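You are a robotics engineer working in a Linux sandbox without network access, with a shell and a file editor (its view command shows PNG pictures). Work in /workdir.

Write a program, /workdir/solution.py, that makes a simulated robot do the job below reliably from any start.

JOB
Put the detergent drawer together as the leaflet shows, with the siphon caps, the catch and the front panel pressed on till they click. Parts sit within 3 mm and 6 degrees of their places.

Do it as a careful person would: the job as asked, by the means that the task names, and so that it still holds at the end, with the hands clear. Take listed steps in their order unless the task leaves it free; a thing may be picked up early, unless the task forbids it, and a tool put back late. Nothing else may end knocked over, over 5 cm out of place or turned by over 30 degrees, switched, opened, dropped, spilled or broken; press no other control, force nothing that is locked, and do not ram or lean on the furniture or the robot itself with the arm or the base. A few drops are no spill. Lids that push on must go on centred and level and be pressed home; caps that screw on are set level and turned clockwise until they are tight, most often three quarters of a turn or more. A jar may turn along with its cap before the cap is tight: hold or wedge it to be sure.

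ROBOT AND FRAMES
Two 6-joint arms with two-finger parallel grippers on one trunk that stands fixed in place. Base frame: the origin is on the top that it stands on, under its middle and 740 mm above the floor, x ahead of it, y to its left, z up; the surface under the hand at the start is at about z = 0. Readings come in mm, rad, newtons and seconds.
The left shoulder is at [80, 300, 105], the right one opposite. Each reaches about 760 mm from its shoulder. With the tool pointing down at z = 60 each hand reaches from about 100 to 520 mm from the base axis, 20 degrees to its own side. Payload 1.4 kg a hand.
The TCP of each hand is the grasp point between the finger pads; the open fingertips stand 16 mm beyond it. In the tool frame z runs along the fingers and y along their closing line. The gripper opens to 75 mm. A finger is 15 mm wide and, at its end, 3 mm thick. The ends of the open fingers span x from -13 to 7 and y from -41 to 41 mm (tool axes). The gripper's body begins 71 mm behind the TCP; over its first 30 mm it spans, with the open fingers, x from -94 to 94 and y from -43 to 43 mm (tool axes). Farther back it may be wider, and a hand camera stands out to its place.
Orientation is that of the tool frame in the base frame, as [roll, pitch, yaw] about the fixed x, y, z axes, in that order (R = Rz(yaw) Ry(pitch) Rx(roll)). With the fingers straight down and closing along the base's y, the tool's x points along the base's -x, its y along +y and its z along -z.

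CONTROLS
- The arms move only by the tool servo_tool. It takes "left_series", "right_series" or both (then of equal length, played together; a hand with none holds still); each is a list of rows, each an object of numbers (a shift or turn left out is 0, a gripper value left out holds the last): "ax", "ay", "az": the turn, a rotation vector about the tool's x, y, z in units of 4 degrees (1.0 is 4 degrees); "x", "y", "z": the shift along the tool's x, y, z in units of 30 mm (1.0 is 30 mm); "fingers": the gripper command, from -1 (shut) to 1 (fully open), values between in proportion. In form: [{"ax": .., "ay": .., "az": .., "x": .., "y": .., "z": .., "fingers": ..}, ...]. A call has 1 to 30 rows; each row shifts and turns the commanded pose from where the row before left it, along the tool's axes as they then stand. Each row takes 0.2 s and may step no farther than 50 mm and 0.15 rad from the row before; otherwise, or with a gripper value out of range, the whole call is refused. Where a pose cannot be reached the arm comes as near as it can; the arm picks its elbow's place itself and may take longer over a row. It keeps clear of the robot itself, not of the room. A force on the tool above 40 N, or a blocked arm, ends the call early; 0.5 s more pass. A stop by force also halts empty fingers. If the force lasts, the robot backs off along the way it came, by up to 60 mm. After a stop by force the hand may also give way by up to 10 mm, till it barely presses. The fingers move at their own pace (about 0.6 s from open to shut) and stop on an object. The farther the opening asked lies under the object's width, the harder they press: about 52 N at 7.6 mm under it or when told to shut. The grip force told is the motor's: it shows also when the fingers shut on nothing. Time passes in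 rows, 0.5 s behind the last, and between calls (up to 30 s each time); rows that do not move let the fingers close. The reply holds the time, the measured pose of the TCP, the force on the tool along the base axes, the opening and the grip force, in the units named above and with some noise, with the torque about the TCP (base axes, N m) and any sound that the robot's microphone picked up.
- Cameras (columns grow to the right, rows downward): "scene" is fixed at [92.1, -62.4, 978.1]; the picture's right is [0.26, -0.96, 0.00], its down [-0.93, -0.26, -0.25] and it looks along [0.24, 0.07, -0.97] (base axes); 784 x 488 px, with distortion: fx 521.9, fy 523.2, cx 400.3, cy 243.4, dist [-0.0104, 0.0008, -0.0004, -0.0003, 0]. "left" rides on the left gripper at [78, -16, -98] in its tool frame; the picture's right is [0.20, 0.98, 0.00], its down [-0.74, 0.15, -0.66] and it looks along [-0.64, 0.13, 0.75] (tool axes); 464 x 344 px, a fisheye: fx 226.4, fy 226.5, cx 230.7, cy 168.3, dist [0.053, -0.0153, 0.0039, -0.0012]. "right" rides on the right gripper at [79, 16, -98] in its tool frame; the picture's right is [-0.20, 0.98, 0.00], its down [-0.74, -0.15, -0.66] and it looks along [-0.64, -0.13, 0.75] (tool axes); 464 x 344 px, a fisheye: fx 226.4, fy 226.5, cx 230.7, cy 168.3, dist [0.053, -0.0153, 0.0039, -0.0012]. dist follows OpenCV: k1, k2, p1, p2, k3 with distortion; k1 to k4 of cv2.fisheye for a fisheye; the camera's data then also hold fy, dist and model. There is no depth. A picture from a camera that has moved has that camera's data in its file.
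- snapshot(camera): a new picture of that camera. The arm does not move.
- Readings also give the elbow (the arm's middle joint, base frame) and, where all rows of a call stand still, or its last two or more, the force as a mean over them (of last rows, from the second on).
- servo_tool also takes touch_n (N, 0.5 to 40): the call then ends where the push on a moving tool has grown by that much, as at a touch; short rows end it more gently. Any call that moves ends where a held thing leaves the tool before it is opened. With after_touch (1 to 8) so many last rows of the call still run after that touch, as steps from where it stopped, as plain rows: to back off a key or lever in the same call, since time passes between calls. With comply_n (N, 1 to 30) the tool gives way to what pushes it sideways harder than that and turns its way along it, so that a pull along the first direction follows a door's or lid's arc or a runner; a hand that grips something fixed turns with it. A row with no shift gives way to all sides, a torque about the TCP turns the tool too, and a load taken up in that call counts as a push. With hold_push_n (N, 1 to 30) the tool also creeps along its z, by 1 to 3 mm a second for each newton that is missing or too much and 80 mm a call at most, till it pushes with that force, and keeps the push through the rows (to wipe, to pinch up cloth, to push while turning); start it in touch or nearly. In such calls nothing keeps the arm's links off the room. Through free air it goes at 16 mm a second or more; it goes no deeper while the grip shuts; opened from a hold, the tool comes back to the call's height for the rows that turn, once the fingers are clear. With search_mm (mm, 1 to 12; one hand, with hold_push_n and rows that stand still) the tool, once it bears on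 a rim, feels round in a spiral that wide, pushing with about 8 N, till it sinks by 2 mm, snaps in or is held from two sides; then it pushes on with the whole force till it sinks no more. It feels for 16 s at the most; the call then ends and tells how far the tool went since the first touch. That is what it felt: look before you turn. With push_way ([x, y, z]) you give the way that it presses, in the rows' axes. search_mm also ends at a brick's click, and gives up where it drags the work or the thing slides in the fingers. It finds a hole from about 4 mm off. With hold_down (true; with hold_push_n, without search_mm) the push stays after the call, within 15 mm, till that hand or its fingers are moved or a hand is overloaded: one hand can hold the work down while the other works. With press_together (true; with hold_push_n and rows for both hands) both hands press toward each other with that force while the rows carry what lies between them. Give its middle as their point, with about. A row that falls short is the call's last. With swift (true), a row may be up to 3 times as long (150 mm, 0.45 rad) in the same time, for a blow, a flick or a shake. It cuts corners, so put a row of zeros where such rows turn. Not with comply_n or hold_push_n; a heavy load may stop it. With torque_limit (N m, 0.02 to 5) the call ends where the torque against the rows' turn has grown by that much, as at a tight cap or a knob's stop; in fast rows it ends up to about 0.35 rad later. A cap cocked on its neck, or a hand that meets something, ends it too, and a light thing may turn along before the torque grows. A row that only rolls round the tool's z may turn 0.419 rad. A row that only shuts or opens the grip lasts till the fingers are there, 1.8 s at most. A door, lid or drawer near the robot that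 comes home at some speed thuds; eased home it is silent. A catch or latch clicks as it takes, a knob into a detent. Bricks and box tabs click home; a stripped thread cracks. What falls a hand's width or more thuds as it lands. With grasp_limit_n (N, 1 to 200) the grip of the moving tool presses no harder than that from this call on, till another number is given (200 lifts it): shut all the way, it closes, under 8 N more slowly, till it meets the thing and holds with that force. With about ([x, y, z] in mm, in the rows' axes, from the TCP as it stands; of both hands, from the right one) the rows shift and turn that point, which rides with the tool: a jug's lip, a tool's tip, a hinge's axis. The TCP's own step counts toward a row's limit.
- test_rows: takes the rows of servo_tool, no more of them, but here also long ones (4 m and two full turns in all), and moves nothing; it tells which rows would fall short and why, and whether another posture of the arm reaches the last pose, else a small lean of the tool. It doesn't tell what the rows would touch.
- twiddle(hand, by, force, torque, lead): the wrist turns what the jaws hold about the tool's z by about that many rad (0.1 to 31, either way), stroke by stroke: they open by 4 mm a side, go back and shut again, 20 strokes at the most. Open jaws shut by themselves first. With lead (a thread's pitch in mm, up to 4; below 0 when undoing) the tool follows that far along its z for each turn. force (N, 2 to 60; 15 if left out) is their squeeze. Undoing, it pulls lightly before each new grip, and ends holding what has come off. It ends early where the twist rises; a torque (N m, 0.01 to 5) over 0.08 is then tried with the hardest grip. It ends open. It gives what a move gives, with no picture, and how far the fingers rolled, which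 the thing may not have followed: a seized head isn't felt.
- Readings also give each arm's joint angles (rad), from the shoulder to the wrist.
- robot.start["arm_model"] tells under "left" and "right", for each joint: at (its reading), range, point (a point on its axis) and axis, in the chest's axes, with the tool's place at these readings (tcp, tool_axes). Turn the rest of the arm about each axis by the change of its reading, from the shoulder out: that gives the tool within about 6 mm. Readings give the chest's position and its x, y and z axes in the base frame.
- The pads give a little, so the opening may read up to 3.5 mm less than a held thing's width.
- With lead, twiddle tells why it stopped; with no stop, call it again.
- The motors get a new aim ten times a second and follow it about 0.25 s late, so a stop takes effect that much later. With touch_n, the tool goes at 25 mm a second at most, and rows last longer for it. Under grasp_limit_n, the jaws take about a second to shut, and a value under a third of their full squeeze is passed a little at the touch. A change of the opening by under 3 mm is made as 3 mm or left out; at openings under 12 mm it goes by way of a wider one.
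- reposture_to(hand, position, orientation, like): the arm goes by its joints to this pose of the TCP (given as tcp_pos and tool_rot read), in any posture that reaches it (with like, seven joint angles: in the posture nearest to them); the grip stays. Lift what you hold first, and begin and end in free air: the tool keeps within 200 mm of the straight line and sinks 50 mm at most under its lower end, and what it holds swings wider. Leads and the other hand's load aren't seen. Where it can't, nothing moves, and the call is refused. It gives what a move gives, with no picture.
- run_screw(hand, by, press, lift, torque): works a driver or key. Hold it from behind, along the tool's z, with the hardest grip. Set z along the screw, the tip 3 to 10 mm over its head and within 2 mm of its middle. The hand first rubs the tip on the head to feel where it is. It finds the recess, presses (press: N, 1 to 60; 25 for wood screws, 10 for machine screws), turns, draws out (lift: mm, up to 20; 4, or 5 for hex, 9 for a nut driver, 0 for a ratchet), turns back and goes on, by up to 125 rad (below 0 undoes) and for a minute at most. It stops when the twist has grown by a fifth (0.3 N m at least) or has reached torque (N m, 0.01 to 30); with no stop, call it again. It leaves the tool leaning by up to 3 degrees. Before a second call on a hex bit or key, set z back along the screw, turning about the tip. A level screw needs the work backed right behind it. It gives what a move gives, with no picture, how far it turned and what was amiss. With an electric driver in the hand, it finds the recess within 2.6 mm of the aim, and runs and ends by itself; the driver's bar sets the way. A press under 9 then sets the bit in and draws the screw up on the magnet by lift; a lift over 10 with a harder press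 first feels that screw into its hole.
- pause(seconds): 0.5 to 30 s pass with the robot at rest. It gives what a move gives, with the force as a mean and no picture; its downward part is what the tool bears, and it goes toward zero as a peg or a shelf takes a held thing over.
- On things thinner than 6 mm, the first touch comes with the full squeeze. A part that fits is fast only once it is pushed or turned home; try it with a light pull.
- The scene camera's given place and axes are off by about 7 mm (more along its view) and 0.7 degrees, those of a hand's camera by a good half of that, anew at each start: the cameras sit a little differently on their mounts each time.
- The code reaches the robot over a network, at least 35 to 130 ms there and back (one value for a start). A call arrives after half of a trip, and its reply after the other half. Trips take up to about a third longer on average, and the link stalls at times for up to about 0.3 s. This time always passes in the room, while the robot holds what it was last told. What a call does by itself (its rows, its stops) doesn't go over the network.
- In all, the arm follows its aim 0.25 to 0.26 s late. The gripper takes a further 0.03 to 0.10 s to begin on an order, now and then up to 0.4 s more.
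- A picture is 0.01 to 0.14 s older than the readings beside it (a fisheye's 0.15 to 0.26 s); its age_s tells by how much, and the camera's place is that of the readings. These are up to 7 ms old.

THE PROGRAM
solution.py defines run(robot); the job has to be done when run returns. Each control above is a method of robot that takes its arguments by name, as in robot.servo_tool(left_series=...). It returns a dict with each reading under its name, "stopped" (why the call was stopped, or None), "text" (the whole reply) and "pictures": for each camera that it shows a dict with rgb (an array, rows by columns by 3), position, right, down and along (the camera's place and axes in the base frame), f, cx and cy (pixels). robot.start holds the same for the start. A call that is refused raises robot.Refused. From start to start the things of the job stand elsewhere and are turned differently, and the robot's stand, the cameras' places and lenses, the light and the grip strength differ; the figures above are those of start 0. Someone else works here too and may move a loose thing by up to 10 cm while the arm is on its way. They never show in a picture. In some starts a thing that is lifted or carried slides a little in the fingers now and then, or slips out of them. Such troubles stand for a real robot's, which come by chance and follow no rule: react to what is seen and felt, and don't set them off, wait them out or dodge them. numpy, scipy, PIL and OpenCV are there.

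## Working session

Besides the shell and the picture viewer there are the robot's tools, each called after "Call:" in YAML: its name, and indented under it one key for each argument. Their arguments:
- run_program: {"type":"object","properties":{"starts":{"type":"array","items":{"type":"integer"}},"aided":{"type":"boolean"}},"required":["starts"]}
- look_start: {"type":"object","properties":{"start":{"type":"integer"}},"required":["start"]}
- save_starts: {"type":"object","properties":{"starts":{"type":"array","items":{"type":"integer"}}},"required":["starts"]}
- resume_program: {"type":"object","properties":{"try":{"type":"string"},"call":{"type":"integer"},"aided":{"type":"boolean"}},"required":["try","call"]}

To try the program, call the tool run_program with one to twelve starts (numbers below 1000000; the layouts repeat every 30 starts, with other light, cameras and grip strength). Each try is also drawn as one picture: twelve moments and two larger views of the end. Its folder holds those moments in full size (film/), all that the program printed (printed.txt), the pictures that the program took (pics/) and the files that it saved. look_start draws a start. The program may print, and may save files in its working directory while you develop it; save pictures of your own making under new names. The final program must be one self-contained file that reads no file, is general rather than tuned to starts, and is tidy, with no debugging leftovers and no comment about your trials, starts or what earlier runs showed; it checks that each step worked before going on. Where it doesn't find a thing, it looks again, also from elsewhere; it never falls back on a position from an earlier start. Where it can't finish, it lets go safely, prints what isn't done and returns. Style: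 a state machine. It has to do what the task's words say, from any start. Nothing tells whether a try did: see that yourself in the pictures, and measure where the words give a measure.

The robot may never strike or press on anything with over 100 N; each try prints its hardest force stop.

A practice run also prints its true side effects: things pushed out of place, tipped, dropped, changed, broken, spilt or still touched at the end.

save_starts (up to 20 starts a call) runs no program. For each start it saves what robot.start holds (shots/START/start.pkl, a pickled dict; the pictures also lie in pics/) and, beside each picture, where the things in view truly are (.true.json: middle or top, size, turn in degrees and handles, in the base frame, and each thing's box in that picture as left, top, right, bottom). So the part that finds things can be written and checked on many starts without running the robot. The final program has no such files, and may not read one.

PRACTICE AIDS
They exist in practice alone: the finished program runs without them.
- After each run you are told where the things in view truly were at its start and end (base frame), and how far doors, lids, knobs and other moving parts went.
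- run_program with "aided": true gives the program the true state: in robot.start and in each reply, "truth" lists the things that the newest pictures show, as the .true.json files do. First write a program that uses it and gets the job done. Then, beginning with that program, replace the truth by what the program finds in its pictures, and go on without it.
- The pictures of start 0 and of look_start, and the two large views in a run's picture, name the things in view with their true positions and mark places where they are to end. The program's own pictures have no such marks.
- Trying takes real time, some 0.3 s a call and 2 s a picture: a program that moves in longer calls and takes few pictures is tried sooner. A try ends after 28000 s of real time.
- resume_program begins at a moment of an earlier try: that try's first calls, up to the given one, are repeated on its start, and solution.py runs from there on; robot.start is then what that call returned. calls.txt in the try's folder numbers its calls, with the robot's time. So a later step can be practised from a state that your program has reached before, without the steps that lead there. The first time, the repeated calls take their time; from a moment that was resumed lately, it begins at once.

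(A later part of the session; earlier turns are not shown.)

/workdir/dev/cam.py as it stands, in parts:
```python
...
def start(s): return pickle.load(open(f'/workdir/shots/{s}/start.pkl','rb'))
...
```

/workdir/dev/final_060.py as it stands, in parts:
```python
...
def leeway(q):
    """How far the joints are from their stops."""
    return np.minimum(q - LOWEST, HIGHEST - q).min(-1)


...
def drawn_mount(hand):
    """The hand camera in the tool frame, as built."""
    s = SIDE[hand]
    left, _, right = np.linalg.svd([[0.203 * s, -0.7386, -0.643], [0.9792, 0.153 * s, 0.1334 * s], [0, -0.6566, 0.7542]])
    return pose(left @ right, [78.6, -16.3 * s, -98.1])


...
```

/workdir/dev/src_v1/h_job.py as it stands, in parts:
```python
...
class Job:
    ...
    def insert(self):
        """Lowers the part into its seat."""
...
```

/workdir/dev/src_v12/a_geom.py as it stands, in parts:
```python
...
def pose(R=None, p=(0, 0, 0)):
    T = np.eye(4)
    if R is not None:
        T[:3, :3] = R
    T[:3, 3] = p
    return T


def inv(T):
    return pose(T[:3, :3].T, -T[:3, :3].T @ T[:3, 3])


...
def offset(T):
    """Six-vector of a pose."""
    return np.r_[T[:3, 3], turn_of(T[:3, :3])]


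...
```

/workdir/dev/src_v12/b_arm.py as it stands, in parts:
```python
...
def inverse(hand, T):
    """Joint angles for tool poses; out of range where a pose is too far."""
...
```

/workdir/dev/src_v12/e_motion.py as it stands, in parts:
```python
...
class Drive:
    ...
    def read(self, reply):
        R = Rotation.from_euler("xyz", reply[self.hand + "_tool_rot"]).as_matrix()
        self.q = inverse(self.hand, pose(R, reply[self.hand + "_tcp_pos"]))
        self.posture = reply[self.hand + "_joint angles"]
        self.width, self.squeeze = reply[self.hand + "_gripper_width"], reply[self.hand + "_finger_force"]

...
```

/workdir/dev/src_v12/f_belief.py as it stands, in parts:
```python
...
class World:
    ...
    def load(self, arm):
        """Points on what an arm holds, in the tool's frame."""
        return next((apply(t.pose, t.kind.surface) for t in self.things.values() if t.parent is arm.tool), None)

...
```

```bash
cd /workdir; cat src/g_plan.py
```

```text
# ---------------------------------------------------------------- planning

TALLEST = 72.0
SWEEP, SWEEP_STROKE = 30.0, 60.0
FIXTURES = Shape([drum(0, 58, 40, 58), drum(0, 32, 900, 32)]
                 + [s for y in (-300, 300) for s in (box(10, 110, y - 50, y + 50, 0, 140), box(20, 100, y - 105, y + 105, 0, 12))], 500)
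AROUND_LEAFLET = Shape([Solid([(x, y, z) for x in (-222, 222) for y, z in ((-8, 0), (136, 272), (150, 272), (200, 0))])], 500)
ANY_LEAFLET = Shape([Solid([(x, y, z) for y in (-560, 520) for x, z in ((440, 0), (580, 270), (820, 270), (820, 0))])], 500)


class Room:
    """Height map of all that stands on the table, and the place that the other arm takes."""

    CORNER, SIZE = np.array([-260, -920]), np.array([1200, 1840])

    def __init__(self, world, without=None):
        self.world, self.maps = world, {}
        self.heights = np.zeros(self.SIZE, np.uint16)
        shapes = [(FIXTURES, np.eye(4))] * (without is not FIXTURES) + [(ANY_LEAFLET, np.eye(4))] * (not world.things["leaflet"].known)
        shapes += [(AROUND_LEAFLET if t.kind is LEAFLET else t.kind.shape, t.world()) for t in world.known(without) if not t.held()]
        for shape, T in shapes:
            for solid in shape.solids:
                self.add(solid, T)

    def add(self, solid, T):
        corners = apply(T, solid.corners)[:, :2] - self.CORNER
        low, high = (np.clip(c, 0, self.SIZE).astype(int) for c in (corners.min(0) - 1, corners.max(0) + 2))
        x, y = (np.arange(low[k], high[k], dtype=np.float32) + self.CORNER[k] + 0.5 for k in range(2))
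        top, bottom = np.full((len(x), len(y)), 999, np.float32), np.full((len(x), len(y)), -99, np.float32)
        for a, b, c, d in (solid.planes @ inv(T)).astype(np.float32):
            level = (0.3 - d - a * x[:, None] - b * y) / (c if abs(c) > 1e-4 else 1e-4)
            top, bottom = (np.minimum(top, level), bottom) if c > -1e-4 else (top, np.maximum(bottom, level))
        patch = self.heights[low[0]:high[0], low[1]:high[1]]
        patch[:] = np.maximum(patch, np.where(top > bottom, top, 0).clip(0, 999))

    def gap(self, points, radius, floor=0):
        """For each set of points, its least height above all that is within the radius."""
        cell = 1 if radius < 8 else 4
        if radius not in self.maps:
            heights = self.heights if cell == 1 else cv2.dilate(self.heights, np.ones((4, 4), np.uint8), anchor=(0, 0))[::4, ::4]
            size = 2 * (radius // cell) + 1
            self.maps[radius] = cv2.dilate(heights, cv2.getStructuringElement(cv2.MORPH_ELLIPSE, (size, size)))
        index = np.clip((points[..., :2] - self.CORNER) // cell, 0, self.SIZE // cell - 1).astype(int)
        return (points[..., 2] - np.maximum(self.maps[radius][index[..., 0], index[..., 1]], floor)).min(-1)

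    def near_gap(self, arm, q, width, load=None):
        """Above zero where postures leave the few mm that slow and watched moves need."""
        T = arm.tool_at(q)
        gaps = [self.gap(apply_each(T, tip_points(width)), 2) - 1.8, self.gap(apply_each(T, body_points(arm.hand, width)), 8) - 6,
                self.gap(arm_balls(arm.hand, q + arm.error())[..., 3:, :], 48) - BALL - 4]
        return np.min(gaps + ([] if load is None else [self.gap(apply_each(T, load), 2) - 1]), axis=0)

    def far_gap(self, arm, q, width, load=None):
        """Above zero where postures leave room for brisk moves, even if loose things have been shifted."""
        points = np.vstack([tip_points(width)[::4], body_points(arm.hand, width)] + ([] if load is None else [load]))
        return np.minimum(self.gap(apply_each(arm.tool_at(q), points), 20, TALLEST) - 14,
                          self.gap(arm_balls(arm.hand, q + arm.error())[..., 3:, :], 60, TALLEST) - BALL - 14)

    def robot_gaps(self, arm, q, margin):
        """Above zero where postures keep the hand off its own arm, the wrist in front, and the arm off the other one."""
        hand, balls = self.cloud(arm, q)
        gaps = [np.linalg.norm(hand[:, ::3, None] - balls[:, None, :9], axis=-1).min((1, 2)) - BALL - 12, own_gap(arm.hand, q) + 2,
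                ((chain(arm.hand, q)[1][3] - foot(arm.hand)) * rolls(2, -SIDE[arm.hand] * q[:, 0])[..., 0]).sum(1) - 50]
        for points, radius in zip(self.cloud(arm.other, arm.other.q[None]), (5, BALL)):
            tree = cKDTree(points[0])
            gaps.append(np.minimum(tree.query(hand[:, ::3])[0].min(1), tree.query(balls)[0].min(1) - BALL) - radius - margin)
        return np.transpose(gaps)

    def cloud(self, arm, q):
        points = [tip_points(OPEN)[::12], body_points(arm.hand, OPEN)] + [p for p in [self.world.load(arm)] if p is not None]
        return apply_each(arm.tool_at(q), np.vstack(points)), arm_balls(arm.hand, q + arm.error())


@functools.lru_cache(None)
def grasps(kind):
    """The ways to grip a kind of thing: tool poses in its frame, widths, and what speaks against each."""
    pad = np.array([(x, 0, z) for x, z in grid(np.arange(-19.5, 6, 1.5), np.arange(-7.25, 16, 1.5)) if x > -19 + 0.85 * z])
    found = []
    for axis, width, points, handicap in kind.pinches:
        closing = np.eye(3)[axis]
        hand = np.vstack([tip_points(round(width + 2)), body_points("left", round(width + 2)), body_points("right", 0)[-30:]])
        for point, side, angle in grid(points, (1, -1) if len(kind.turns) == 1 else (1,), np.arange(0, 360, 7.5 if kind is GATE else 15)):
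            along = about(closing, angle) @ (-EZ if axis < 2 else EX)
            R = np.array([np.cross(side * closing, along), side * closing, along]).T
            G = pose(R, point - R @ PAD)
            touched = [pad[kind.shape.distance(apply(G, pad + s * (width / 2 - 1.2) * EY)) < 0] for s in (-1, 1)]
            area = min(len(t) for t in touched) * 1.5 ** 2
            gap = min(kind.shape.distance(apply(G, hand)).min(), gripper(round(width + 2)).distance(apply(inv(G), kind.shape.point)).min())
            if area > 25 and gap > 0.3:
                aside = np.linalg.norm((apply(G, np.vstack(touched).mean(0)) - kind.shape.middle)[:2] * (1 - closing[:2]))
                found.append((G, round(width), handicap + 80 / min(area, 250) + 0.05 * min(aside, 40)))
    return tuple(np.array(column) for column in zip(*found))


def catches(kind, grasp, opening, up, margin):
    """Whether the open hand would catch on a thing on its way straight up from a grasp, or down to it."""
    return gripper(int(opening)).hides(-1e4 * up @ grasp[:3, :3], apply(inv(grasp), kind.shape.point[::2]), margin).any()


class Station:
    """A place where an arm takes or leaves a thing, coming straight down by the stroke."""

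    def __init__(self, arm, grasp, width, cost, place, stroke):
        self.arm, self.grasp, self.width, self.place, self.stroke, self.cost = arm, grasp, width, place, stroke, cost


def station_costs(room, arm, tools, widths, strokes):
    """What speaks against each tool pose as the lower end of a stroke; endless if it can't be done."""
    cost = np.full(len(tools), np.inf)
    i = np.flatnonzero(tools[:, 2, 2] < -0.15)
    low = arm.joints_for(tools[i])
    high = arm.joints_for(tools[i] + np.multiply.outer(strokes[i], pose(None, EZ) - np.eye(4)))
    slack = np.minimum(leeway(low), leeway(high))
    reached = (slack > 0.04) & (np.abs(high - low).max(1) < 1)
    i, low, high, slack = i[reached], low[reached], high[reached], slack[reached]
    for width in np.unique(widths[i]):
        k = np.flatnonzero(widths[i] == width)
        k = k[room.near_gap(arm, low[k], width + 8) > 0]
        k = k[np.minimum(own_gap(arm.hand, low[k]), own_gap(arm.hand, high[k])) > 0]
        T = tools[i[k]]
        tips = [room.gap(apply_each(T, tip_points(w)), r) for w, r in ((width + 8, 2), (min(width + 14, OPEN), 4))]
        body = room.gap(apply_each(T, body_points(arm.hand, width + 8)), 16)
        view = T[:, 2, :3] @ arm.camera.pose[:3, 2]
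        cost[i[k]] = (2 * (1 + T[:, 2, 2]) + (1 + view) + 25 * np.maximum(0.25 - slack[k], 0) ** 2 * 2 + 2 * np.maximum(0.9 - low[k, 2], 0)
                      + 0.3 * np.clip(4.5 - tips[0], 0, 3) + 0.1 * np.clip(3 - tips[1], 0, 5) + 0.08 * np.clip(16 - body, 0, 10)
                      + 0.08 * np.maximum(crowding(arm.hand, low[k]), crowding(arm.hand, high[k])) + 3 * np.maximum(low[k, 2] - 2.4, 0)
                      + sum(weight * np.exp(-((low[k] - q) ** 2).sum(1) / 0.3 ** 2) for q, weight in arm.shunned))
    return cost


def over_turns(room, arm, kind, places, poses, widths, stroke=None):
    """For places and grasps: the least cost among the thing's turns, the pose that has it, and the strokes."""
    turned = np.asarray(places)[:, None] @ np.array(kind.turns)
    tools = turned[:, None] @ poses[None, :, None]
    top = apply_each(turned[:, 0], kind.shape.hull.corners)[..., 2].max(-1)[:, None, None]
    lowest = apply_each(tools, FINGER_END[:2])[..., 2].min(-1)
    lowest = np.minimum(lowest - top, room.gap(apply_each(tools, tip_points(30)[::16]), 12))
    strokes = np.maximum(9 - lowest, 20) if stroke is None else np.full(tools.shape[:3], stroke)
    costs = station_costs(room, arm, tools.reshape(-1, 4, 4), np.broadcast_to(widths[:, None], strokes.shape).ravel(), strokes.ravel())
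    costs, ups = costs.reshape(strokes.shape), turned[..., 2, :3].round(2)
    for up in np.unique(ups.reshape(-1, 3), axis=0):
        facing = (ups == up).all(-1)
        for k in np.flatnonzero((np.isfinite(costs) & facing[:, None]).any((0, 2))):
            if catches(kind, poses[k], widths[k] + 8, up, 1.5):
                costs[:, k][facing] += np.inf if catches(kind, poses[k], widths[k] + 8, up, 0.2) else 0.5
    best = costs.argmin(2)
    return costs.min(2), turned[np.arange(len(turned))[:, None], best], np.take_along_axis(strokes, best[..., None], 2)[..., 0]


def off_the_table(kind, rest):
    """Zero for the grasps that can be had when a thing rests on the table like this, else endless."""
    poses, widths, _ = grasps(kind)
    turned = rest @ np.array(kind.turns)
    tools = turned[None] @ poses[:, None]
    lowest = np.minimum(apply_each(tools, tip_points(8))[..., 2].min(-1) - 2, apply_each(tools, body_points("left", 8))[..., 2].min(-1) - 6)
    above = (lowest > 0) & (tools[..., 2, 2] < -0.3)
    free = [any(not catches(kind, G, width + 8, T[2, :3], 0.2) for T in turned[i]) for G, width, i in zip(poses, widths, above)]
    return np.where(free, 0, np.inf)


def best_of_each_way(costs, poses):
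    """The cheapest grasp of each direction."""
    order = np.argsort(costs)[:np.isfinite(costs).sum()]
    return order[np.unique(poses[order, :3, :3].round(2).reshape(-1, 9) + 0.0, axis=0, return_index=True)[1]]


def free_places(room, thing, rest, home, rng):
    """Some poses in which a thing can be set down well apart from all others, with the detours to them.

    A place where it would topple onto something counts as farther away.
    """
    kind = thing.kind
    period = 360 // len(kind.turns) if rest[2, 2] > 0.9 else 360
    turned = np.array([pose(about(EZ, yaw)) @ rest for yaw in range(0, period, 15)])
    places = np.vstack([pose(None, (x, y, 0)) @ turned for x, y in grid(range(180, 461, 40), range(-520, 521, 40))])
    places = places[room.gap(apply_each(places, kind.surface), 32) > -0.5]
    detours = sum(np.linalg.norm(places[:, :2, 3] - end[:2], axis=1) for end in (thing.middle(), home[:3, 3]))
    detours += 600 * (room.gap(apply_each(places, kind.surface), round(apply(rest, kind.surface)[:, 2].max())) < -0.5)
    near = np.argsort(detours + 800 * rng.random(len(places)))[:40 if period == 15 else 200]
    return places[near], detours[near]


def plan_move(world, thing, home, stroke, rng):
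    """A station to take a thing at, one to leave it at, and whether that is its home or a place for a new grip."""
    kind, room = thing.kind, Room(world, thing)
    poses, widths, flaws = grasps(kind)
    takes = [over_turns(room, arm, kind, [thing.world()], poses, widths, stroke if thing.parent else None) for arm in world.arms]
    fits = [over_turns(room, arm, kind, [home], poses, widths, stroke) for arm in world.arms]
    take, fit = (np.array([result[0][0] for result in results]) for results in (takes, fits))
    fit += 3 * (poses[:, 2, 2] > -np.cos(35 * DEG))
    onward, stop = 1.5 * (fit + flaws), np.full(take.shape, -1)
    if (take + onward).min() > (99 if kind is GATE and thing.parent else 7):
        up, rest = thing.world()[2, 2], nearest_rest(kind, thing.world())
        rests = kind.rests[:1] if up > 0.9 else kind.rests if up < -0.9 or kind is SOFTENER else [kind.rests[0], rest]
        places, detours = (np.concatenate(c) for c in zip(*[free_places(room, thing, rest, home, rng) for rest in rests]))
        bare = [off_the_table(kind, rest) for rest in rests]
        roles = [*take] + [role + b for role in (*take, *fit, *bare) for b in bare]
        chosen = np.unique(np.concatenate([best_of_each_way(role + flaws, poses) for role in roles]))
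        leaves = [over_turns(room, arm, kind, places, poses[chosen], widths[chosen]) for arm in world.arms]
        between = np.array([result[0] for result in leaves])
        for _ in range(3):
            from_place = (between + onward[:, None, chosen]).min((0, 2)) + 2 + detours / 1000
            via = between + flaws[chosen] + from_place[:, None]
            stop[:, chosen] = np.where(via.min(1) < onward[:, chosen], via.argmin(1), stop[:, chosen])
            onward[:, chosen] = np.minimum(via.min(1), onward[:, chosen])
    a, k = np.unravel_index((take + onward).argmin(), take.shape)
    if not np.isfinite(take[a, k] + onward[a, k]):
        return None
    last = stop[a, k] < 0
    ends = [(takes[a], (0, k)), (fits[a], (0, k)) if last else (leaves[a], (stop[a, k], np.searchsorted(chosen, k)))]
    return [Station(world.arms[a], poses[k], widths[k], *(column[i] for column in result)) for result, i in ends] + [last]


def plan_set_down(world, arm, thing, grasp, width, rng):
    """A station at which an arm can stand or lay on the table what it holds with this grasp, or None."""
    kind, room = thing.kind, Room(world)
    rests = [kind.rests[0], nearest_rest(kind, thing.world())]
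    places, detours = (np.concatenate(c) for c in zip(*[free_places(room, thing, rest, thing.world(), rng) for rest in rests]))
    costs, turned, strokes = (column[:, 0] for column in over_turns(room, arm, kind, places, grasp[None], np.array([width])))
    i = (costs + detours / 500).argmin()
    return Station(arm, grasp, width, costs[i], turned[i], strokes[i]) if np.isfinite(costs[i]) else None


def pointing_down():
    """Tool poses in which the lowest point of the shut fingers lies at the origin."""
    turns = [about(EZ, yaw) @ about(EY, 180 + tilt) for yaw, tilt in grid(range(0, 360, 15), range(-40, 41, 10))]
    return np.array([pose(R, R @ (5 * np.sign(R[2, 0].round(2)) * EX - FINGER_END[:2].mean(0))) for R in turns])


def shut_costs(room, tools, stroke):
    """For each arm, what speaks against bringing its shut fingers down to each tool pose."""
    return np.array([station_costs(room, arm, tools, np.full(len(tools), -4), np.full(len(tools), stroke)) for arm in room.world.arms])


def plan_push(world, thing):
    """The arm that can best push on a thing's top with shut fingers, its tool's pose on the thing, and its point of touch."""
    top = np.r_[thing.kind.shape.middle[:2], thing.kind.shape.high[2]]
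    poses = shifted(pointing_down(), top)
    costs = shut_costs(Room(world, thing), thing.world() @ poses, 20) + 6 * (1 + poses[:, 2, 2])
    a, k = np.unravel_index(costs.argmin(), costs.shape)
    return (world.arms[a], poses[k], apply(inv(poses[k]), top)) if np.isfinite(costs[a, k]) else None


def plan_sweep(world, thing, rng):
    """The arm that can best rake a thing into the open with shut fingers, its tool's first pose beside it, and its way."""
    count, crowded, cleared = 12000, Room(world), Room(world, thing)
    points, ways = apply(thing.world(), thing.kind.surface), rolls(2, rng.uniform(0, 2 * np.pi, count))[..., 0]
    touches = (rng.choice(points, count) + thing.middle()) / 2
    touches[:, 2] = points[:, 2].min() + min(np.ptp(points[:, 2]) / 4, 9)
    paths = np.linspace(touches - rng.uniform(12, 60, (count, 1)) * ways, touches + SWEEP * ways, 6, axis=1)
    moved = points + SWEEP * ways[:, None]
    i = np.flatnonzero((crowded.gap(paths[:, :1], 7) > 0) & (cleared.gap(paths, 7) > 0) & (cleared.gap(moved, 0) > -3))[:1000].repeat(6)
    hemmed_in = sum((cleared.gap(moved[i, :, None] * [1, 1, 0], radius) < -FLOOR).mean(1) for radius in (7, 16, 24, 40))
    tools = rng.choice(pointing_down(), (len(i), 1)).repeat(6, 1)
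    tools[..., :3, 3] += paths[i]
    costs = shut_costs(crowded, tools[:, 0], SWEEP_STROKE) + sum(shut_costs(cleared, tools[:, k], 20) for k in range(1, 6)) / 5
    costs += 8 * hemmed_in + np.abs(moved[i, :, 0].mean(1) - 320) / 20
    if not np.isfinite(costs).any():
        return None
    a, k = np.unravel_index(costs.argmin(), costs.shape)
    return world.arms[a], inv(thing.world()) @ tools[k, 0], paths[i[k], -1] - paths[i[k], 0]


def raised(q, angle):
    return q - angle * np.eye(6)[1]


def ladder(room, arm, T, width):
    """Postures that lead up from a tool pose, straight as far as the arm can, until there is room for brisk moves."""
    steps, straight = [arm.joints_for(T)], True
    for height in (4, *range(12, 150, 12)):
        q = arm.joints_for(shifted(T, height * EZ))
        straight = straight and leeway(q) > 0.04
        steps.append(q if straight else raised(steps[-1], 0.03))
        if room.far_gap(arm, steps[-1], width, room.world.load(arm)) > 0:
            break
    return steps


def route(room, arm, goal, width, rng):
    """Joint angles that lead from the arm's posture to the goal, or None."""
    load, start = room.world.load(arm), arm.q
    ends = arm.tool_at(np.array([start, goal]))[:, :3, 3]
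    allowed = min(room.near_gap(arm, np.array([start, goal]), width, load).min() - 1, 0)
    cramped = np.minimum(room.robot_gaps(arm, start[None], 40) - 4, 0)

    def free(a, b):
        q = np.linspace(a, b, int(np.abs(b - a) @ [25, 25, 20, 14, 10, 7]) + 3)[1:]
        close = np.linalg.norm(arm.tool_at(q)[:, None, :2, 3] - ends[:, :2], axis=2).min(1) < 35
        gaps = np.where(close, room.near_gap(arm, q, width, load) - allowed, room.far_gap(arm, q, width, load))
        return (gaps > 0).all() and (room.robot_gaps(arm, q, 40 * (not close.all())) > cramped).all()

    lifts = [[raised(end, a) for a in (0, 0.1, 0.2, 0.35, 0.55) if leeway(raised(end, a)) > 0.02] for end in (start, goal)]
    ups, downs = ([q for q in lifted if free(end, q)] or [end] for lifted, end in zip(lifts, (start, goal)))
    for a, b in sorted(grid(ups, downs), key=lambda pair: -pair[0][1] - pair[1][1]):
        if free(a, b):
            return [a, b, goal]
    a, b = ups[-1], downs[-1]
    for i in range(60):
        share = rng.uniform(0.2, 1, 6) * [0, 1, 1, 1, 1, 0.5]
        first, second = (np.clip(q + share * (PARKED - q) + rng.normal(size=6) * i / 200, LOWEST + 0.1, HIGHEST - 0.1) for q in (a, b))
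        if free(a, first) and free(first, second) and free(second, b):
            return [a, first, second, b, goal]
    return None


def way_back(room, arm, rng):
    """Postures that lead, by a random sidestep, back along an arm's trail as far as that is free now."""
    def steps(*corners):
        return np.vstack([np.linspace(a, b, int(np.abs(b - a).max() / 0.06) + 1, False) for a, b in zip(corners, corners[1:])])

    trail, sidestep = steps(*arm.trail), 0.04 * rng.normal(size=6)
    joined = max(np.linalg.norm(trail - arm.q, axis=1).argmin() - 2, 0)
    way = np.vstack([steps(arm.q, trail[joined]), trail[joined::-1]])
    way += sidestep * 0.9 ** np.arange(len(way))[:, None]
    width, load = round(arm.width), room.world.load(arm)
    close = np.linalg.norm(arm.tool_at(way)[:, :2, 3] - arm.tool.world()[:2, 3], axis=1) < 35
    free = np.where(close, room.near_gap(arm, way, width, load), room.far_gap(arm, way, width, load)) > 0
    stepped = room.near_gap(arm, np.linspace(arm.q, way[0], 8), width, load) > 0
    return way[np.logical_and.accumulate(free) & stepped.all()]


def viewpoints(room, arm, points, distances, rng, judge):
    """Postures from which an arm's camera sees these points, the best first; judge rates the ways of looking."""
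    count, target = 5000, points.mean(0)
    rays = unit(rng.normal(size=(count, 3)))
    rays[:, 2] = -np.abs(rays[:, 2])
    distance = rng.uniform(*distances, count)
    across = unit(np.cross(rays, rng.normal(size=(count, 3))))
    aside = Rotation.from_euler("xy", np.c_[rng.uniform(-26, -16, count), rng.uniform(-22, 22, count)], degrees=True)
    cameras = np.tile(np.eye(4), (count, 1, 1))
    cameras[:, :3, :3] = np.stack([across, np.cross(rays, across), rays], -1) @ aside.as_matrix()
    cameras[:, :3, 3] = target - rays * distance[:, None]
    q = arm.joints_for(cameras @ inv(arm.camera.pose))
    costs = judge(rays) + distance / 200 + 0.1 * np.abs(q - arm.q).max(1)
    i = np.flatnonzero(leeway(q) > 0.15)
    i = i[room.far_gap(arm, q[i], OPEN) > 0]
    i = i[np.argsort(costs[i])]
    i = i[(room.robot_gaps(arm, q[i], 60) > 0).all(1)][:30]
    screens = arm.other.screens(3) + [(t.kind.shape, t.world(), -0.3) for t in room.world.known()]
    for k in i:
        hidden = np.any([shape.hides(apply(inv(T), cameras[k, :3, 3]), apply(inv(T), points), margin)
                         for shape, T, margin in screens], axis=0)
        costs[k] += 5 * hidden.mean()
    return [(costs[k], q[k]) for k in i[np.argsort(costs[i])][:4]]
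```

```bash
cd /workdir; cat > solution.py <<'E'
def run(robot):
    print(robot.start["text"][:1500])
E
```

```text
(no output)
```

Call:
resume_program:
  try: "062_start391"
  call: 184

```text
start 391: the program ran to its end; ended at 359 s after 0 calls; force stops 1, the hardest at 40 N; side effects: dd basket is still touched; picture: runs/064_start391/film.png
truly, at the start (base frame, mm): detergent drawer middle [372.0, 3.0, 23.0], turned -93.0 degrees; softener cup middle [132.0, -94.0, 28.0], turned 139.0 degrees; bleach cup middle [442.0, 161.0, 28.0], turned -57.0 degrees; tablet basket middle [549.0, 34.0, 28.0], turned 9.0 degrees; liquid gate middle [398.0, -310.0, 37.0], turned -90.0 degrees; siphon cap middle [333.0, -229.0, 14.0], turned 23.0 degrees; siphon cap middle [541.0, -116.0, 14.0], turned 125.0 degrees; release catch middle [335.0, -110.0, 14.0], turned -61.0 degrees; drawer front panel middle [304.0, 233.0, 15.0], turned 94.0 degrees; detergent drawer leaflet middle [708.0, 37.0, 133.0], turned -88.0 degrees
truly, at the end (base frame, mm): detergent drawer middle [378.0, -1.0, 23.0], turned -93.0 degrees; softener cup middle [132.0, -94.0, 28.0], turned 139.0 degrees; bleach cup middle [442.0, 161.0, 28.0], turned -57.0 degrees; tablet basket middle [565.0, 34.0, 28.0], turned 13.0 degrees; siphon cap middle [333.0, -229.0, 14.0], turned 23.0 degrees; siphon cap middle [541.0, -116.0, 14.0], turned 125.0 degrees; release catch middle [468.0, -43.0, 48.0], turned -93.0 degrees; drawer front panel middle [253.0, 6.0, 36.0], turned -94.0 degrees; detergent drawer leaflet middle [708.0, 37.0, 133.0], turned -88.0 degrees
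time_s: 359.1
left_tcp_pos: [567.3, -2.6, 94.1]
left_tool_rot: [-2.648, 0.169, -1.569]
left_contact_force: [8.2, -4.5, 0.2]
left_moment: [0.06, 0.08, 0.03]
left_gripper_width: 66.0
left_finger_force: 0.0
left_joint angles: [0.585, 1.058, 0.0, 0.428, 1.311, 1.967, 2.044]
left_elbow: [267.8, 162.0, 235.1]
right_tcp_pos: [271.1, -444.2, 388.9]
right_tool_rot: [3.136, 1.01, 2.54]
right_contact_force: [0.5, -0.5, -0.5]
right_moment: [0.02, -0.02, 0.0]
right_gripper_width: 0.0
right_finger_force: 38.2
right_joint angles: [-0.602, -0.368, 0.0, 1.248, 1.251, 1.566, 0.0]
right_elbow: [-1.9, -258.0, 351.0]
left joints allow a turn about the tool's z of: [0.0, 0.0]
chest position: [-0.1, 0.1, 105.0]
chest axes: [[1.0, 0.0, 0.0], [0.0, 1.0, 0.0], [0.0, 0.0, 1.0]]
stops so far: 1, the hardest at 40 N
stopped in row 2 (left hand): the force on the tool passed its limit at 40 N (the readings are from after the stop); the commanded pose is now the measured one
```

Call:
resume_program:
  try: "062_start394"
  call: 352

```text
start 394: the program ran to its end; ended at 612 s after 0 calls; force stops 0; side effects: dd bleach siphon is still touched; picture: runs/065_start394/film.png
truly, at the start (base frame, mm): detergent drawer middle [347.0, 60.0, 23.0], turned -98.0 degrees; softener cup middle [161.0, -123.0, 28.0], turned -139.0 degrees; bleach cup middle [464.0, 238.0, 28.0], turned -18.0 degrees; tablet basket middle [556.0, 384.0, 28.0], turned -63.0 degrees; liquid gate middle [398.0, -210.0, 37.0], turned -90.0 degrees; siphon cap middle [323.0, -177.0, 14.0], turned -158.0 degrees; siphon cap middle [463.0, -141.0, 34.0], turned -79.0 degrees; release catch middle [510.0, -20.0, 10.0], turned -162.0 degrees; drawer front panel middle [266.0, 211.0, 15.0],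 turned 6.0 degrees; detergent drawer leaflet middle [670.0, 53.0, 133.0], turned -83.0 degrees
truly, at the end (base frame, mm): detergent drawer middle [351.0, 64.0, 23.0], turned -97.0 degrees; softener cup middle [286.0, 36.0, 32.0], turned -98.0 degrees; bleach cup middle [373.0, 26.0, 32.0], turned -97.0 degrees; tablet basket middle [280.0, 103.0, 32.0], turned -97.0 degrees; liquid gate middle [420.0, 86.0, 35.0], turned -97.0 degrees; siphon cap middle [323.0, -177.0, 14.0], turned -158.0 degrees; siphon cap middle [372.0, 26.0, 42.0], turned -53.0 degrees; release catch middle [438.0, 17.0, 48.0], turned -98.0 degrees; drawer front panel middle [227.0, 81.0, 36.0], turned -97.0 degrees; detergent drawer leaflet middle [670.0, 53.0, 133.0], turned -83.0 degrees
time_s: 612.3
left_tcp_pos: [286.9, 113.9, 124.5]
left_tool_rot: [-2.58, -0.113, -2.388]
left_contact_force: [-0.9, 1.5, 2.0]
left_moment: [0.12, 0.04, -0.03]
left_gripper_width: 0.0
left_finger_force: 38.3
left_joint angles: [0.368, -0.305, 0.0, 2.243, 0.724, 1.248, 1.234]
left_elbow: [5.0, 320.8, 357.1]
right_tcp_pos: [375.2, 20.5, 81.1]
right_tool_rot: [-3.091, -0.609, 1.908]
right_contact_force: [-3.6, -3.3, 3.3]
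right_moment: [-0.13, -0.08, 0.03]
right_gripper_width: 15.0
right_finger_force: 35.5
right_joint angles: [0.499, 0.593, 0.0, 1.449, 1.047, 0.962, 1.733]
right_elbow: [207.0, -220.0, 323.9]
right joints allow a turn about the tool's z of: [0.175, -3.84]
chest position: [0.2, -0.1, 105.0]
chest axes: [[1.0, 0.0, 0.0001], [0.0, 1.0, 0.0], [-0.0001, 0.0, 1.0]]
stops so far: 1
```

```bash
cd /workdir; cp dev/final_060.py solution.py
```

```text
(no output)
```

```bash
cd /workdir; python3 - <<'E'
import json,numpy as np
np.set_printoptions(suppress=True,precision=3,linewidth=200)
import solution as S
def cam(n):
    c=json.load(open('runs/062_start391/pics/%s_left.json'%n)); return S.pose(np.array([c['right'],c['down'],c['along']]).T,c['position'])
import pickle
c0=cam('000')
import glob
print(open('runs/062_start391/pics/000_left.json').read()[:600])
try:
    st=pickle.load(open('runs/063_start391/log.pkl','rb'))[2]
except Exception as e: print(e)
T0=S.pose(S.Rotation.from_euler('xyz',st['left_tool_rot']).as_matrix(),st['left_tcp_pos'])
M=S.inv(T0)@c0
for n in (208,212,214,216,222,224):
    T=cam(n)@S.inv(M); print(n,T[:3,3].round(),S.inverse('left',T))
print(S.LOWEST,S.HIGHEST)
E
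cat > solution.py <<'E'
def run(robot):
    print(robot.start["text"][:1500])
E
```

```text
{"position": [319.1, 279.4, 206.8], "right": [-0.2084, 0.978, -0.0143], "down": [0.7406, 0.1673, 0.6507], "along": [0.6388, 0.125, -0.7592], "f": 226.4, "cx": 230.7, "cy": 168.3, "fy": 226.5, "dist": [0.053, -0.0153, 0.0039, -0.0012], "model": "fisheye", "age_s": 0.228}
208 [538.  27. 123.] [0.569 0.962 0.459 1.237 1.9   0.65 ]
212 [548.  16. 108.] [0.575 0.935 0.59  1.091 1.893 0.645]
214 [560.   1.  59.] [0.584 1.102 0.453 1.325 1.959 2.039]
216 [568.  -3. 135.] [0.583 0.997 0.408 1.315 1.964 2.041]
222 [563.  35. 178.] [0.458 0.673 0.869 1.025 1.737 1.769]
224 [545.  13. 136.] [0.59  0.895 0.567 1.116 1.931 0.716]
[-2.58  -1.536  0.42  -1.536  0.035 -2.059] [3.02  2.059 3.054 1.536 3.107 2.059]
```

Call:
resume_program:
  try: "062_start391"
  call: 183

```text
start 391: the program ran to its end; ended at 358 s after 0 calls; force stops 0; side effects: none; picture: runs/066_start391/film.png
truly, at the start (base frame, mm): detergent drawer middle [372.0, 3.0, 23.0], turned -93.0 degrees; softener cup middle [132.0, -94.0, 28.0], turned 139.0 degrees; bleach cup middle [442.0, 161.0, 28.0], turned -57.0 degrees; tablet basket middle [549.0, 34.0, 28.0], turned 9.0 degrees; liquid gate middle [398.0, -310.0, 37.0], turned -90.0 degrees; siphon cap middle [333.0, -229.0, 14.0], turned 23.0 degrees; siphon cap middle [541.0, -116.0, 14.0], turned 125.0 degrees; release catch middle [335.0, -110.0, 14.0], turned -61.0 degrees; drawer front panel middle [304.0, 233.0, 15.0], turned 94.0 degrees; detergent drawer leaflet middle [708.0, 37.0, 133.0], turned -88.0 degrees
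truly, at the end (base frame, mm): detergent drawer middle [378.0, -1.0, 23.0], turned -93.0 degrees; softener cup middle [132.0, -94.0, 28.0], turned 139.0 degrees; bleach cup middle [442.0, 161.0, 28.0], turned -57.0 degrees; tablet basket middle [565.0, 34.0, 28.0], turned 13.0 degrees; siphon cap middle [333.0, -229.0, 14.0], turned 23.0 degrees; siphon cap middle [541.0, -116.0, 14.0], turned 125.0 degrees; release catch middle [468.0, -43.0, 48.0], turned -93.0 degrees; drawer front panel middle [253.0, 6.0, 36.0], turned -94.0 degrees; detergent drawer leaflet middle [708.0, 37.0, 133.0], turned -88.0 degrees
time_s: 358.2
left_tcp_pos: [571.4, -5.8, 146.1]
left_tool_rot: [-2.552, 0.106, -1.557]
left_contact_force: [-18.2, 14.2, -9.8]
left_moment: [-0.15, -0.21, 0.02]
left_gripper_width: 66.0
left_finger_force: 0.0
left_joint angles: [0.586, 0.983, 0.0, 0.408, 1.292, 1.967, 2.046]
left_elbow: [259.8, 167.0, 252.1]
right_tcp_pos: [270.8, -444.6, 388.7]
right_tool_rot: [3.136, 1.01, 2.538]
right_contact_force: [0.8, -0.6, 0.8]
right_moment: [-0.04, -0.07, 0.07]
right_gripper_width: 0.0
right_finger_force: 38.2
right_joint angles: [-0.602, -0.368, 0.0, 1.248, 1.251, 1.567, 0.002]
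right_elbow: [-1.9, -257.0, 351.0]
chest position: [-0.1, 0.1, 105.0]
chest axes: [[1.0, 0.0, 0.0], [0.0, 1.0, 0.0], [0.0, 0.0, 1.0]]
```

```bash
cd /workdir; cp dev/final_060.py solution.py
```

```text
(no output)
```

```bash
cd /workdir; cat > dev/joints.py <<'E'
"""joints.py run from to: the tool's place and the joints at each hand picture of a run without trace"""
import json,glob,os,sys,pickle,numpy as np
sys.path.insert(0,'/workdir/dev')
import final_060 as S
np.set_printoptions(suppress=True,precision=2,linewidth=200)
def campose(j):
    c=json.load(open(j)); return S.pose(np.array([c['right'],c['down'],c['along']]).T,c['position'])
def table(run):
    run='/workdir/runs/'+run
    js=[j for j in sorted(glob.glob(run+'/pics/*.json'),key=lambda j:int(os.path.basename(j).split('_')[0])) if not os.path.basename(j).startswith('000')]
    calls=[l.split() for l in open(run+'/calls.txt')]
    out=[]
    for s,j in zip([c for c in calls if c[3]=='snapshot'],js):
        h=os.path.basename(j)[:-5].split('_')[1]
        if h=='scene': continue
        T=campose(j)@S.inv(S.drawn_mount(h)); out.append((int(s[0]),os.path.basename(j),h,T,S.inverse(h,T)))
    return out,calls
if __name__=='__main__':
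    out,calls=table(sys.argv[1])
    for n,j,h,T,q in out:
        if int(sys.argv[2])<=n<=int(sys.argv[3]): print(n,j[:-5],T[:3,3].round(),q,'leeway %.2f'%S.leeway(q))
E
python3 dev/joints.py 061_start372 125 300; grep repos runs/061_start372/calls.txt | paste -sd' '
```

```text
126 154_right [338.  36. 120.] [ 0.98  0.61  1.05  1.48  1.57 -1.85] leeway 0.06
128 156_right [ 278. -124.  121.] [0.58 0.19 1.64 1.35 1.57 0.65] leeway 0.19
131 159_right [ 277. -127.   30.] [0.57 0.29 1.9  1.03 1.56 0.65] leeway 0.50
136 165_right [ 279. -124.  109.] [0.57 0.21 1.67 1.31 1.55 0.64] leeway 0.22
138 167_right [ 282. -186.  117.] [0.14 0.1  1.85 1.38 1.31 1.12] leeway 0.15
141 171_left [ 270. -126.  102.] [1.29 0.6  1.21 1.03 2.32 1.12] leeway 0.51
144 174_left [ 274. -122.   47.] [1.28 0.61 1.42 0.81 2.32 1.12] leeway 0.73
146 176_left [ 273. -123.   25.] [1.28 0.64 1.46 0.74 2.32 1.12] leeway 0.79
149 180_left [ 281. -130.   48.] [0.86 1.25 0.34 1.61 0.98 0.66] leeway -0.08
151 182_left [ 282. -133.   49.] [0.86 1.27 0.3  1.62 0.98 0.69] leeway -0.12
153 184_left [ 283. -133.   50.] [0.85 1.27 0.3  1.62 0.97 0.69] leeway -0.12
155 186_left [ 283. -133.   50.] [0.85 1.27 0.3  1.62 0.97 0.69] leeway -0.12
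157 188_left [ 299. -131.   96.] [0.83 1.12 0.38 1.56 1.   0.7 ] leeway -0.04
160 192_left [283. -95. 120.] [0.91 0.53 1.22 1.25 1.42 1.85] leeway 0.21
162 194_left [287. -42. 104.] [0.66 0.52 1.47 1.19 0.96 1.54] leeway 0.34
164 196_left [ 264. -134.  108.] [1.31 0.69 1.04 1.2  2.34 1.26] leeway 0.33
167 199_left [ 273. -132.   47.] [1.29 0.71 1.25 0.97 2.35 1.25] leeway 0.57
169 202_left [ 271. -131.   26.] [1.3  0.72 1.33 0.88 2.35 1.24] leeway 0.65
172 205_left [ 276. -131.   36.] [0.86 1.26 0.38 1.6  0.98 0.71] leeway -0.06
174 207_left [ 276. -128.   37.] [0.86 1.27 0.36 1.62 0.97 0.69] leeway -0.08
176 209_left [ 276. -128.   36.] [0.86 1.28 0.35 1.62 0.97 0.69] leeway -0.09
178 211_left [ 277. -128.   37.] [0.86 1.27 0.37 1.61 0.97 0.69] leeway -0.08
180 214_left [ 296. -130.   85.] [0.84 1.11 0.45 1.53 1.01 0.7 ] leeway 0.01
183 217_left [ 317. -134.  112.] [0.87 0.86 0.72 1.32 1.29 1.1 ] leeway 0.21
185 219_left [ 334. -162.  120.] [0.95 0.92 0.54 1.38 1.54 1.5 ] leeway 0.12
187 221_left [320. -80. 109.] [0.73 0.53 1.36 1.1  1.14 1.84] leeway 0.21
189 224_left [ 268. -137.  101.] [1.31 0.74 0.99 1.22 2.35 1.25] leeway 0.31
192 227_left [ 271. -133.   47.] [1.3  0.72 1.24 0.98 2.35 1.26] leeway 0.56
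194 229_left [ 272. -131.   47.] [1.29 0.7  1.27 0.96 2.34 1.24] leeway 0.58
196 231_left [ 270. -133.   27.] [1.3  0.71 1.33 0.88 2.35 1.24] leeway 0.66
200 236_left [ 304. -115.  109.] [0.92 0.75 0.89 1.28 1.46 1.  ] leeway 0.26
202 238_left [317. -86. 112.] [ 0.98  0.45  1.36  0.89  1.36 -0.82] leeway 0.65
204 240_left [ 246. -119.  114.] [ 1.42  0.73  1.05  1.38  2.09 -1.53] leeway 0.16
206 242_left [ 311. -174.  123.] [ 1.24  0.81  0.81  1.21  1.82 -1.63] leeway 0.32
209 246_left [ 274. -137.  103.] [1.31 0.71 1.04 1.17 2.4  1.24] leeway 0.37
212 249_left [ 276. -134.   46.] [1.3  0.72 1.27 0.93 2.4  1.23] leeway 0.60
214 251_left [ 274. -132.   46.] [1.3  0.7  1.28 0.94 2.36 1.23] leeway 0.60
216 253_left [ 273. -134.   47.] [1.3  0.71 1.26 0.95 2.36 1.24] leeway 0.59
218 256_left [ 273. -133.   27.] [1.3  0.72 1.32 0.88 2.36 1.24] leeway 0.65
221 259_left [ 285. -134.   52.] [0.85 1.22 0.39 1.57 0.98 0.73] leeway -0.04
223 261_left [ 290. -139.  109.] [0.86 1.06 0.44 1.52 1.01 0.73] leeway 0.02
226 264_left [ 304. -118.  116.] [0.94 0.4  1.48 0.85 1.54 1.89] leeway 0.17
228 267_left [ 268. -136.  111.] [1.3  0.71 0.99 1.23 2.35 1.26] leeway 0.31
231 270_left [ 270. -135.   46.] [1.3  0.72 1.23 0.98 2.35 1.26] leeway 0.55
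233 272_left [ 271. -134.   48.] [1.3  0.71 1.25 0.97 2.35 1.26] leeway 0.56
235 274_left [ 271. -134.   27.] [1.3  0.73 1.3  0.9  2.35 1.24] leeway 0.64
238 278_left [ 276. -132.   38.] [0.86 1.27 0.36 1.61 0.97 0.71] leeway -0.07
240 280_left [ 276. -131.   37.] [0.86 1.27 0.37 1.6  0.97 0.71] leeway -0.06
242 282_left [ 276. -130.   37.] [0.86 1.28 0.35 1.62 0.97 0.71] leeway -0.08
244 284_left [ 277. -130.   37.] [0.86 1.25 0.41 1.58 0.97 0.71] leeway -0.04
246 286_left [ 297. -134.   90.] [0.84 1.13 0.4  1.55 1.   0.72] leeway -0.02
249 289_left [ 342. -107.  113.] [0.83 0.73 0.94 1.32 1.42 1.8 ] leeway 0.21
251 291_left [ 267. -136.  104.] [1.31 0.74 0.97 1.26 2.35 1.28] leeway 0.28
254 295_left [ 272. -136.   47.] [1.3  0.74 1.2  1.02 2.35 1.29] leeway 0.52
256 297_left [ 271. -136.   27.] [1.3  0.75 1.27 0.93 2.35 1.27] leeway 0.60
259 300_left [ 271. -134.  124.] [1.3  0.74 0.9  1.31 2.35 1.26] leeway 0.23
261 302_left [ 219. -155.  127.] [0.93 0.68 1.2  1.17 0.84 1.73] leeway 0.33
264 305_left [ 218. -154.   44.] [0.93 0.75 1.43 0.87 0.83 1.73] leeway 0.33
269 311_left [ 221. -154.  121.] [0.92 0.66 1.27 1.09 0.81 1.73] leeway 0.33
271 313_left [ 170. -140.  120.] [1.37 0.37 1.45 0.78 1.72 0.08] leeway 0.76
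273 315_left [ 216. -161.  111.] [1.08 0.76 0.9  1.41 1.35 1.86] leeway 0.13
276 318_left [ 212. -159.   50.] [1.09 0.76 1.14 1.19 1.34 1.86] leeway 0.19
278 320_left [ 211. -162.   56.] [1.09 0.75 1.14 1.18 1.33 1.86] leeway 0.20
280 322_left [ 211. -163.   41.] [1.09 0.75 1.19 1.12 1.33 1.86] leeway 0.20
284 327_left [ 211. -163.  135.] [1.09 0.75 0.82 1.47 1.33 1.87] leeway 0.07
286 329_left [419. 132. 127.] [0.24 0.36 1.45 1.28 1.35 1.82] leeway 0.24
289 332_right [335.  56. 117.] [1.01 0.1  2.01 0.11 1.9  0.28] leeway 1.04
291 334_left [416. 128.  82.] [0.25 0.38 1.61 1.11 1.34 1.82] leeway 0.24
292 335_right [335.  55. 116.] [1.01 0.1  2.01 0.11 1.9  0.28] leeway 1.04
299 342_left [416. 129.  67.] [0.24 0.38 1.66 1.04 1.34 1.82] leeway 0.23
158 319.6 s reposture_to 181 367.4 s reposture_to 224 477.3 s reposture_to 247 527.6 s reposture_to 318 658.5 s reposture_to
```

```bash
cd /workdir; cat > dev/swings.py <<'E'
"""swings.py glob...: big turns of a low hand between two of its pictures, with only one or two moves between"""
import sys,glob,os
from joints import *
for pat in sys.argv[1:]:
  for d in sorted(glob.glob('/workdir/runs/'+pat)):
    out,calls=table(os.path.basename(d)); last={}
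    for n,j,h,T,q in out:
        if h in last:
            n0,j0,T0,q0=last[h]; moves=sum(c[3]!='snapshot' for c in calls[n0:n-1])
            ang=np.degrees(np.linalg.norm(S.offset(S.inv(T0)@T)[3:])); dist=np.linalg.norm(T[:2,3]-T0[:2,3])
            if moves<=2 and ang>14 and dist<40 and min(T[2,3],T0[2,3])<85 and abs(T[2,3]-T0[2,3])<60: print(os.path.basename(d),n0,n,j0[:-5],j[:-5],'moves',moves,T0[:3,3].round(),T[:3,3].round(),'turn %.0f leeway %.2f'%(ang,S.leeway(q)))
        last[h]=n,j,T,q
E
cd dev; python3 swings.py '060_*' '061_*' '062_*'; cd ..; python3 - <<'E'
import cv2,numpy as np
ims=[]
for n in (171,174,176,202,231,297):
    im=cv2.imread('runs/061_start372/pics/%d_left.png'%n)[::-1,::-1][60:300,110:350].copy(); im=cv2.resize(im,None,fx=1.7,fy=1.7,interpolation=cv2.INTER_CUBIC); cv2.putText(im,str(n),(5,20),0,.7,(0,0,255),2); ims.append(im)
cv2.imwrite('view/a.png',np.vstack([np.hstack(ims[:3]),np.hstack(ims[3:])]))
E
```

```text
060_start378 20 22 029_left 032_left moves 1 [165. 246.  52.] [176. 246. 100.] turn 15 leeway 0.06
061_start372 146 149 176_left 180_left moves 2 [ 273. -123.   25.] [ 281. -130.   48.] turn 75 leeway -0.08
061_start372 169 172 202_left 205_left moves 2 [ 271. -131.   26.] [ 276. -131.   36.] turn 77 leeway -0.06
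061_start372 180 183 214_left 217_left moves 2 [ 296. -130.   85.] [ 317. -134.  112.] turn 25 leeway 0.21
061_start372 218 221 256_left 259_left moves 2 [ 273. -133.   27.] [ 285. -134.   52.] turn 76 leeway -0.04
061_start372 235 238 274_left 278_left moves 2 [ 271. -134.   27.] [ 276. -132.   38.] turn 78 leeway -0.07
061_start375 16 19 023_left 026_left moves 2 [256. 391. 108.] [246. 384.  56.] turn 17 leeway 0.09
062_start391 178 180 212_left 214_left moves 1 [548.  16. 108.] [559.   1.  59.] turn 75 leeway 0.02
062_start395 34 37 045_left 048_left moves 2 [194. 322. 112.] [190. 321.  55.] turn 14 leeway 0.25
```

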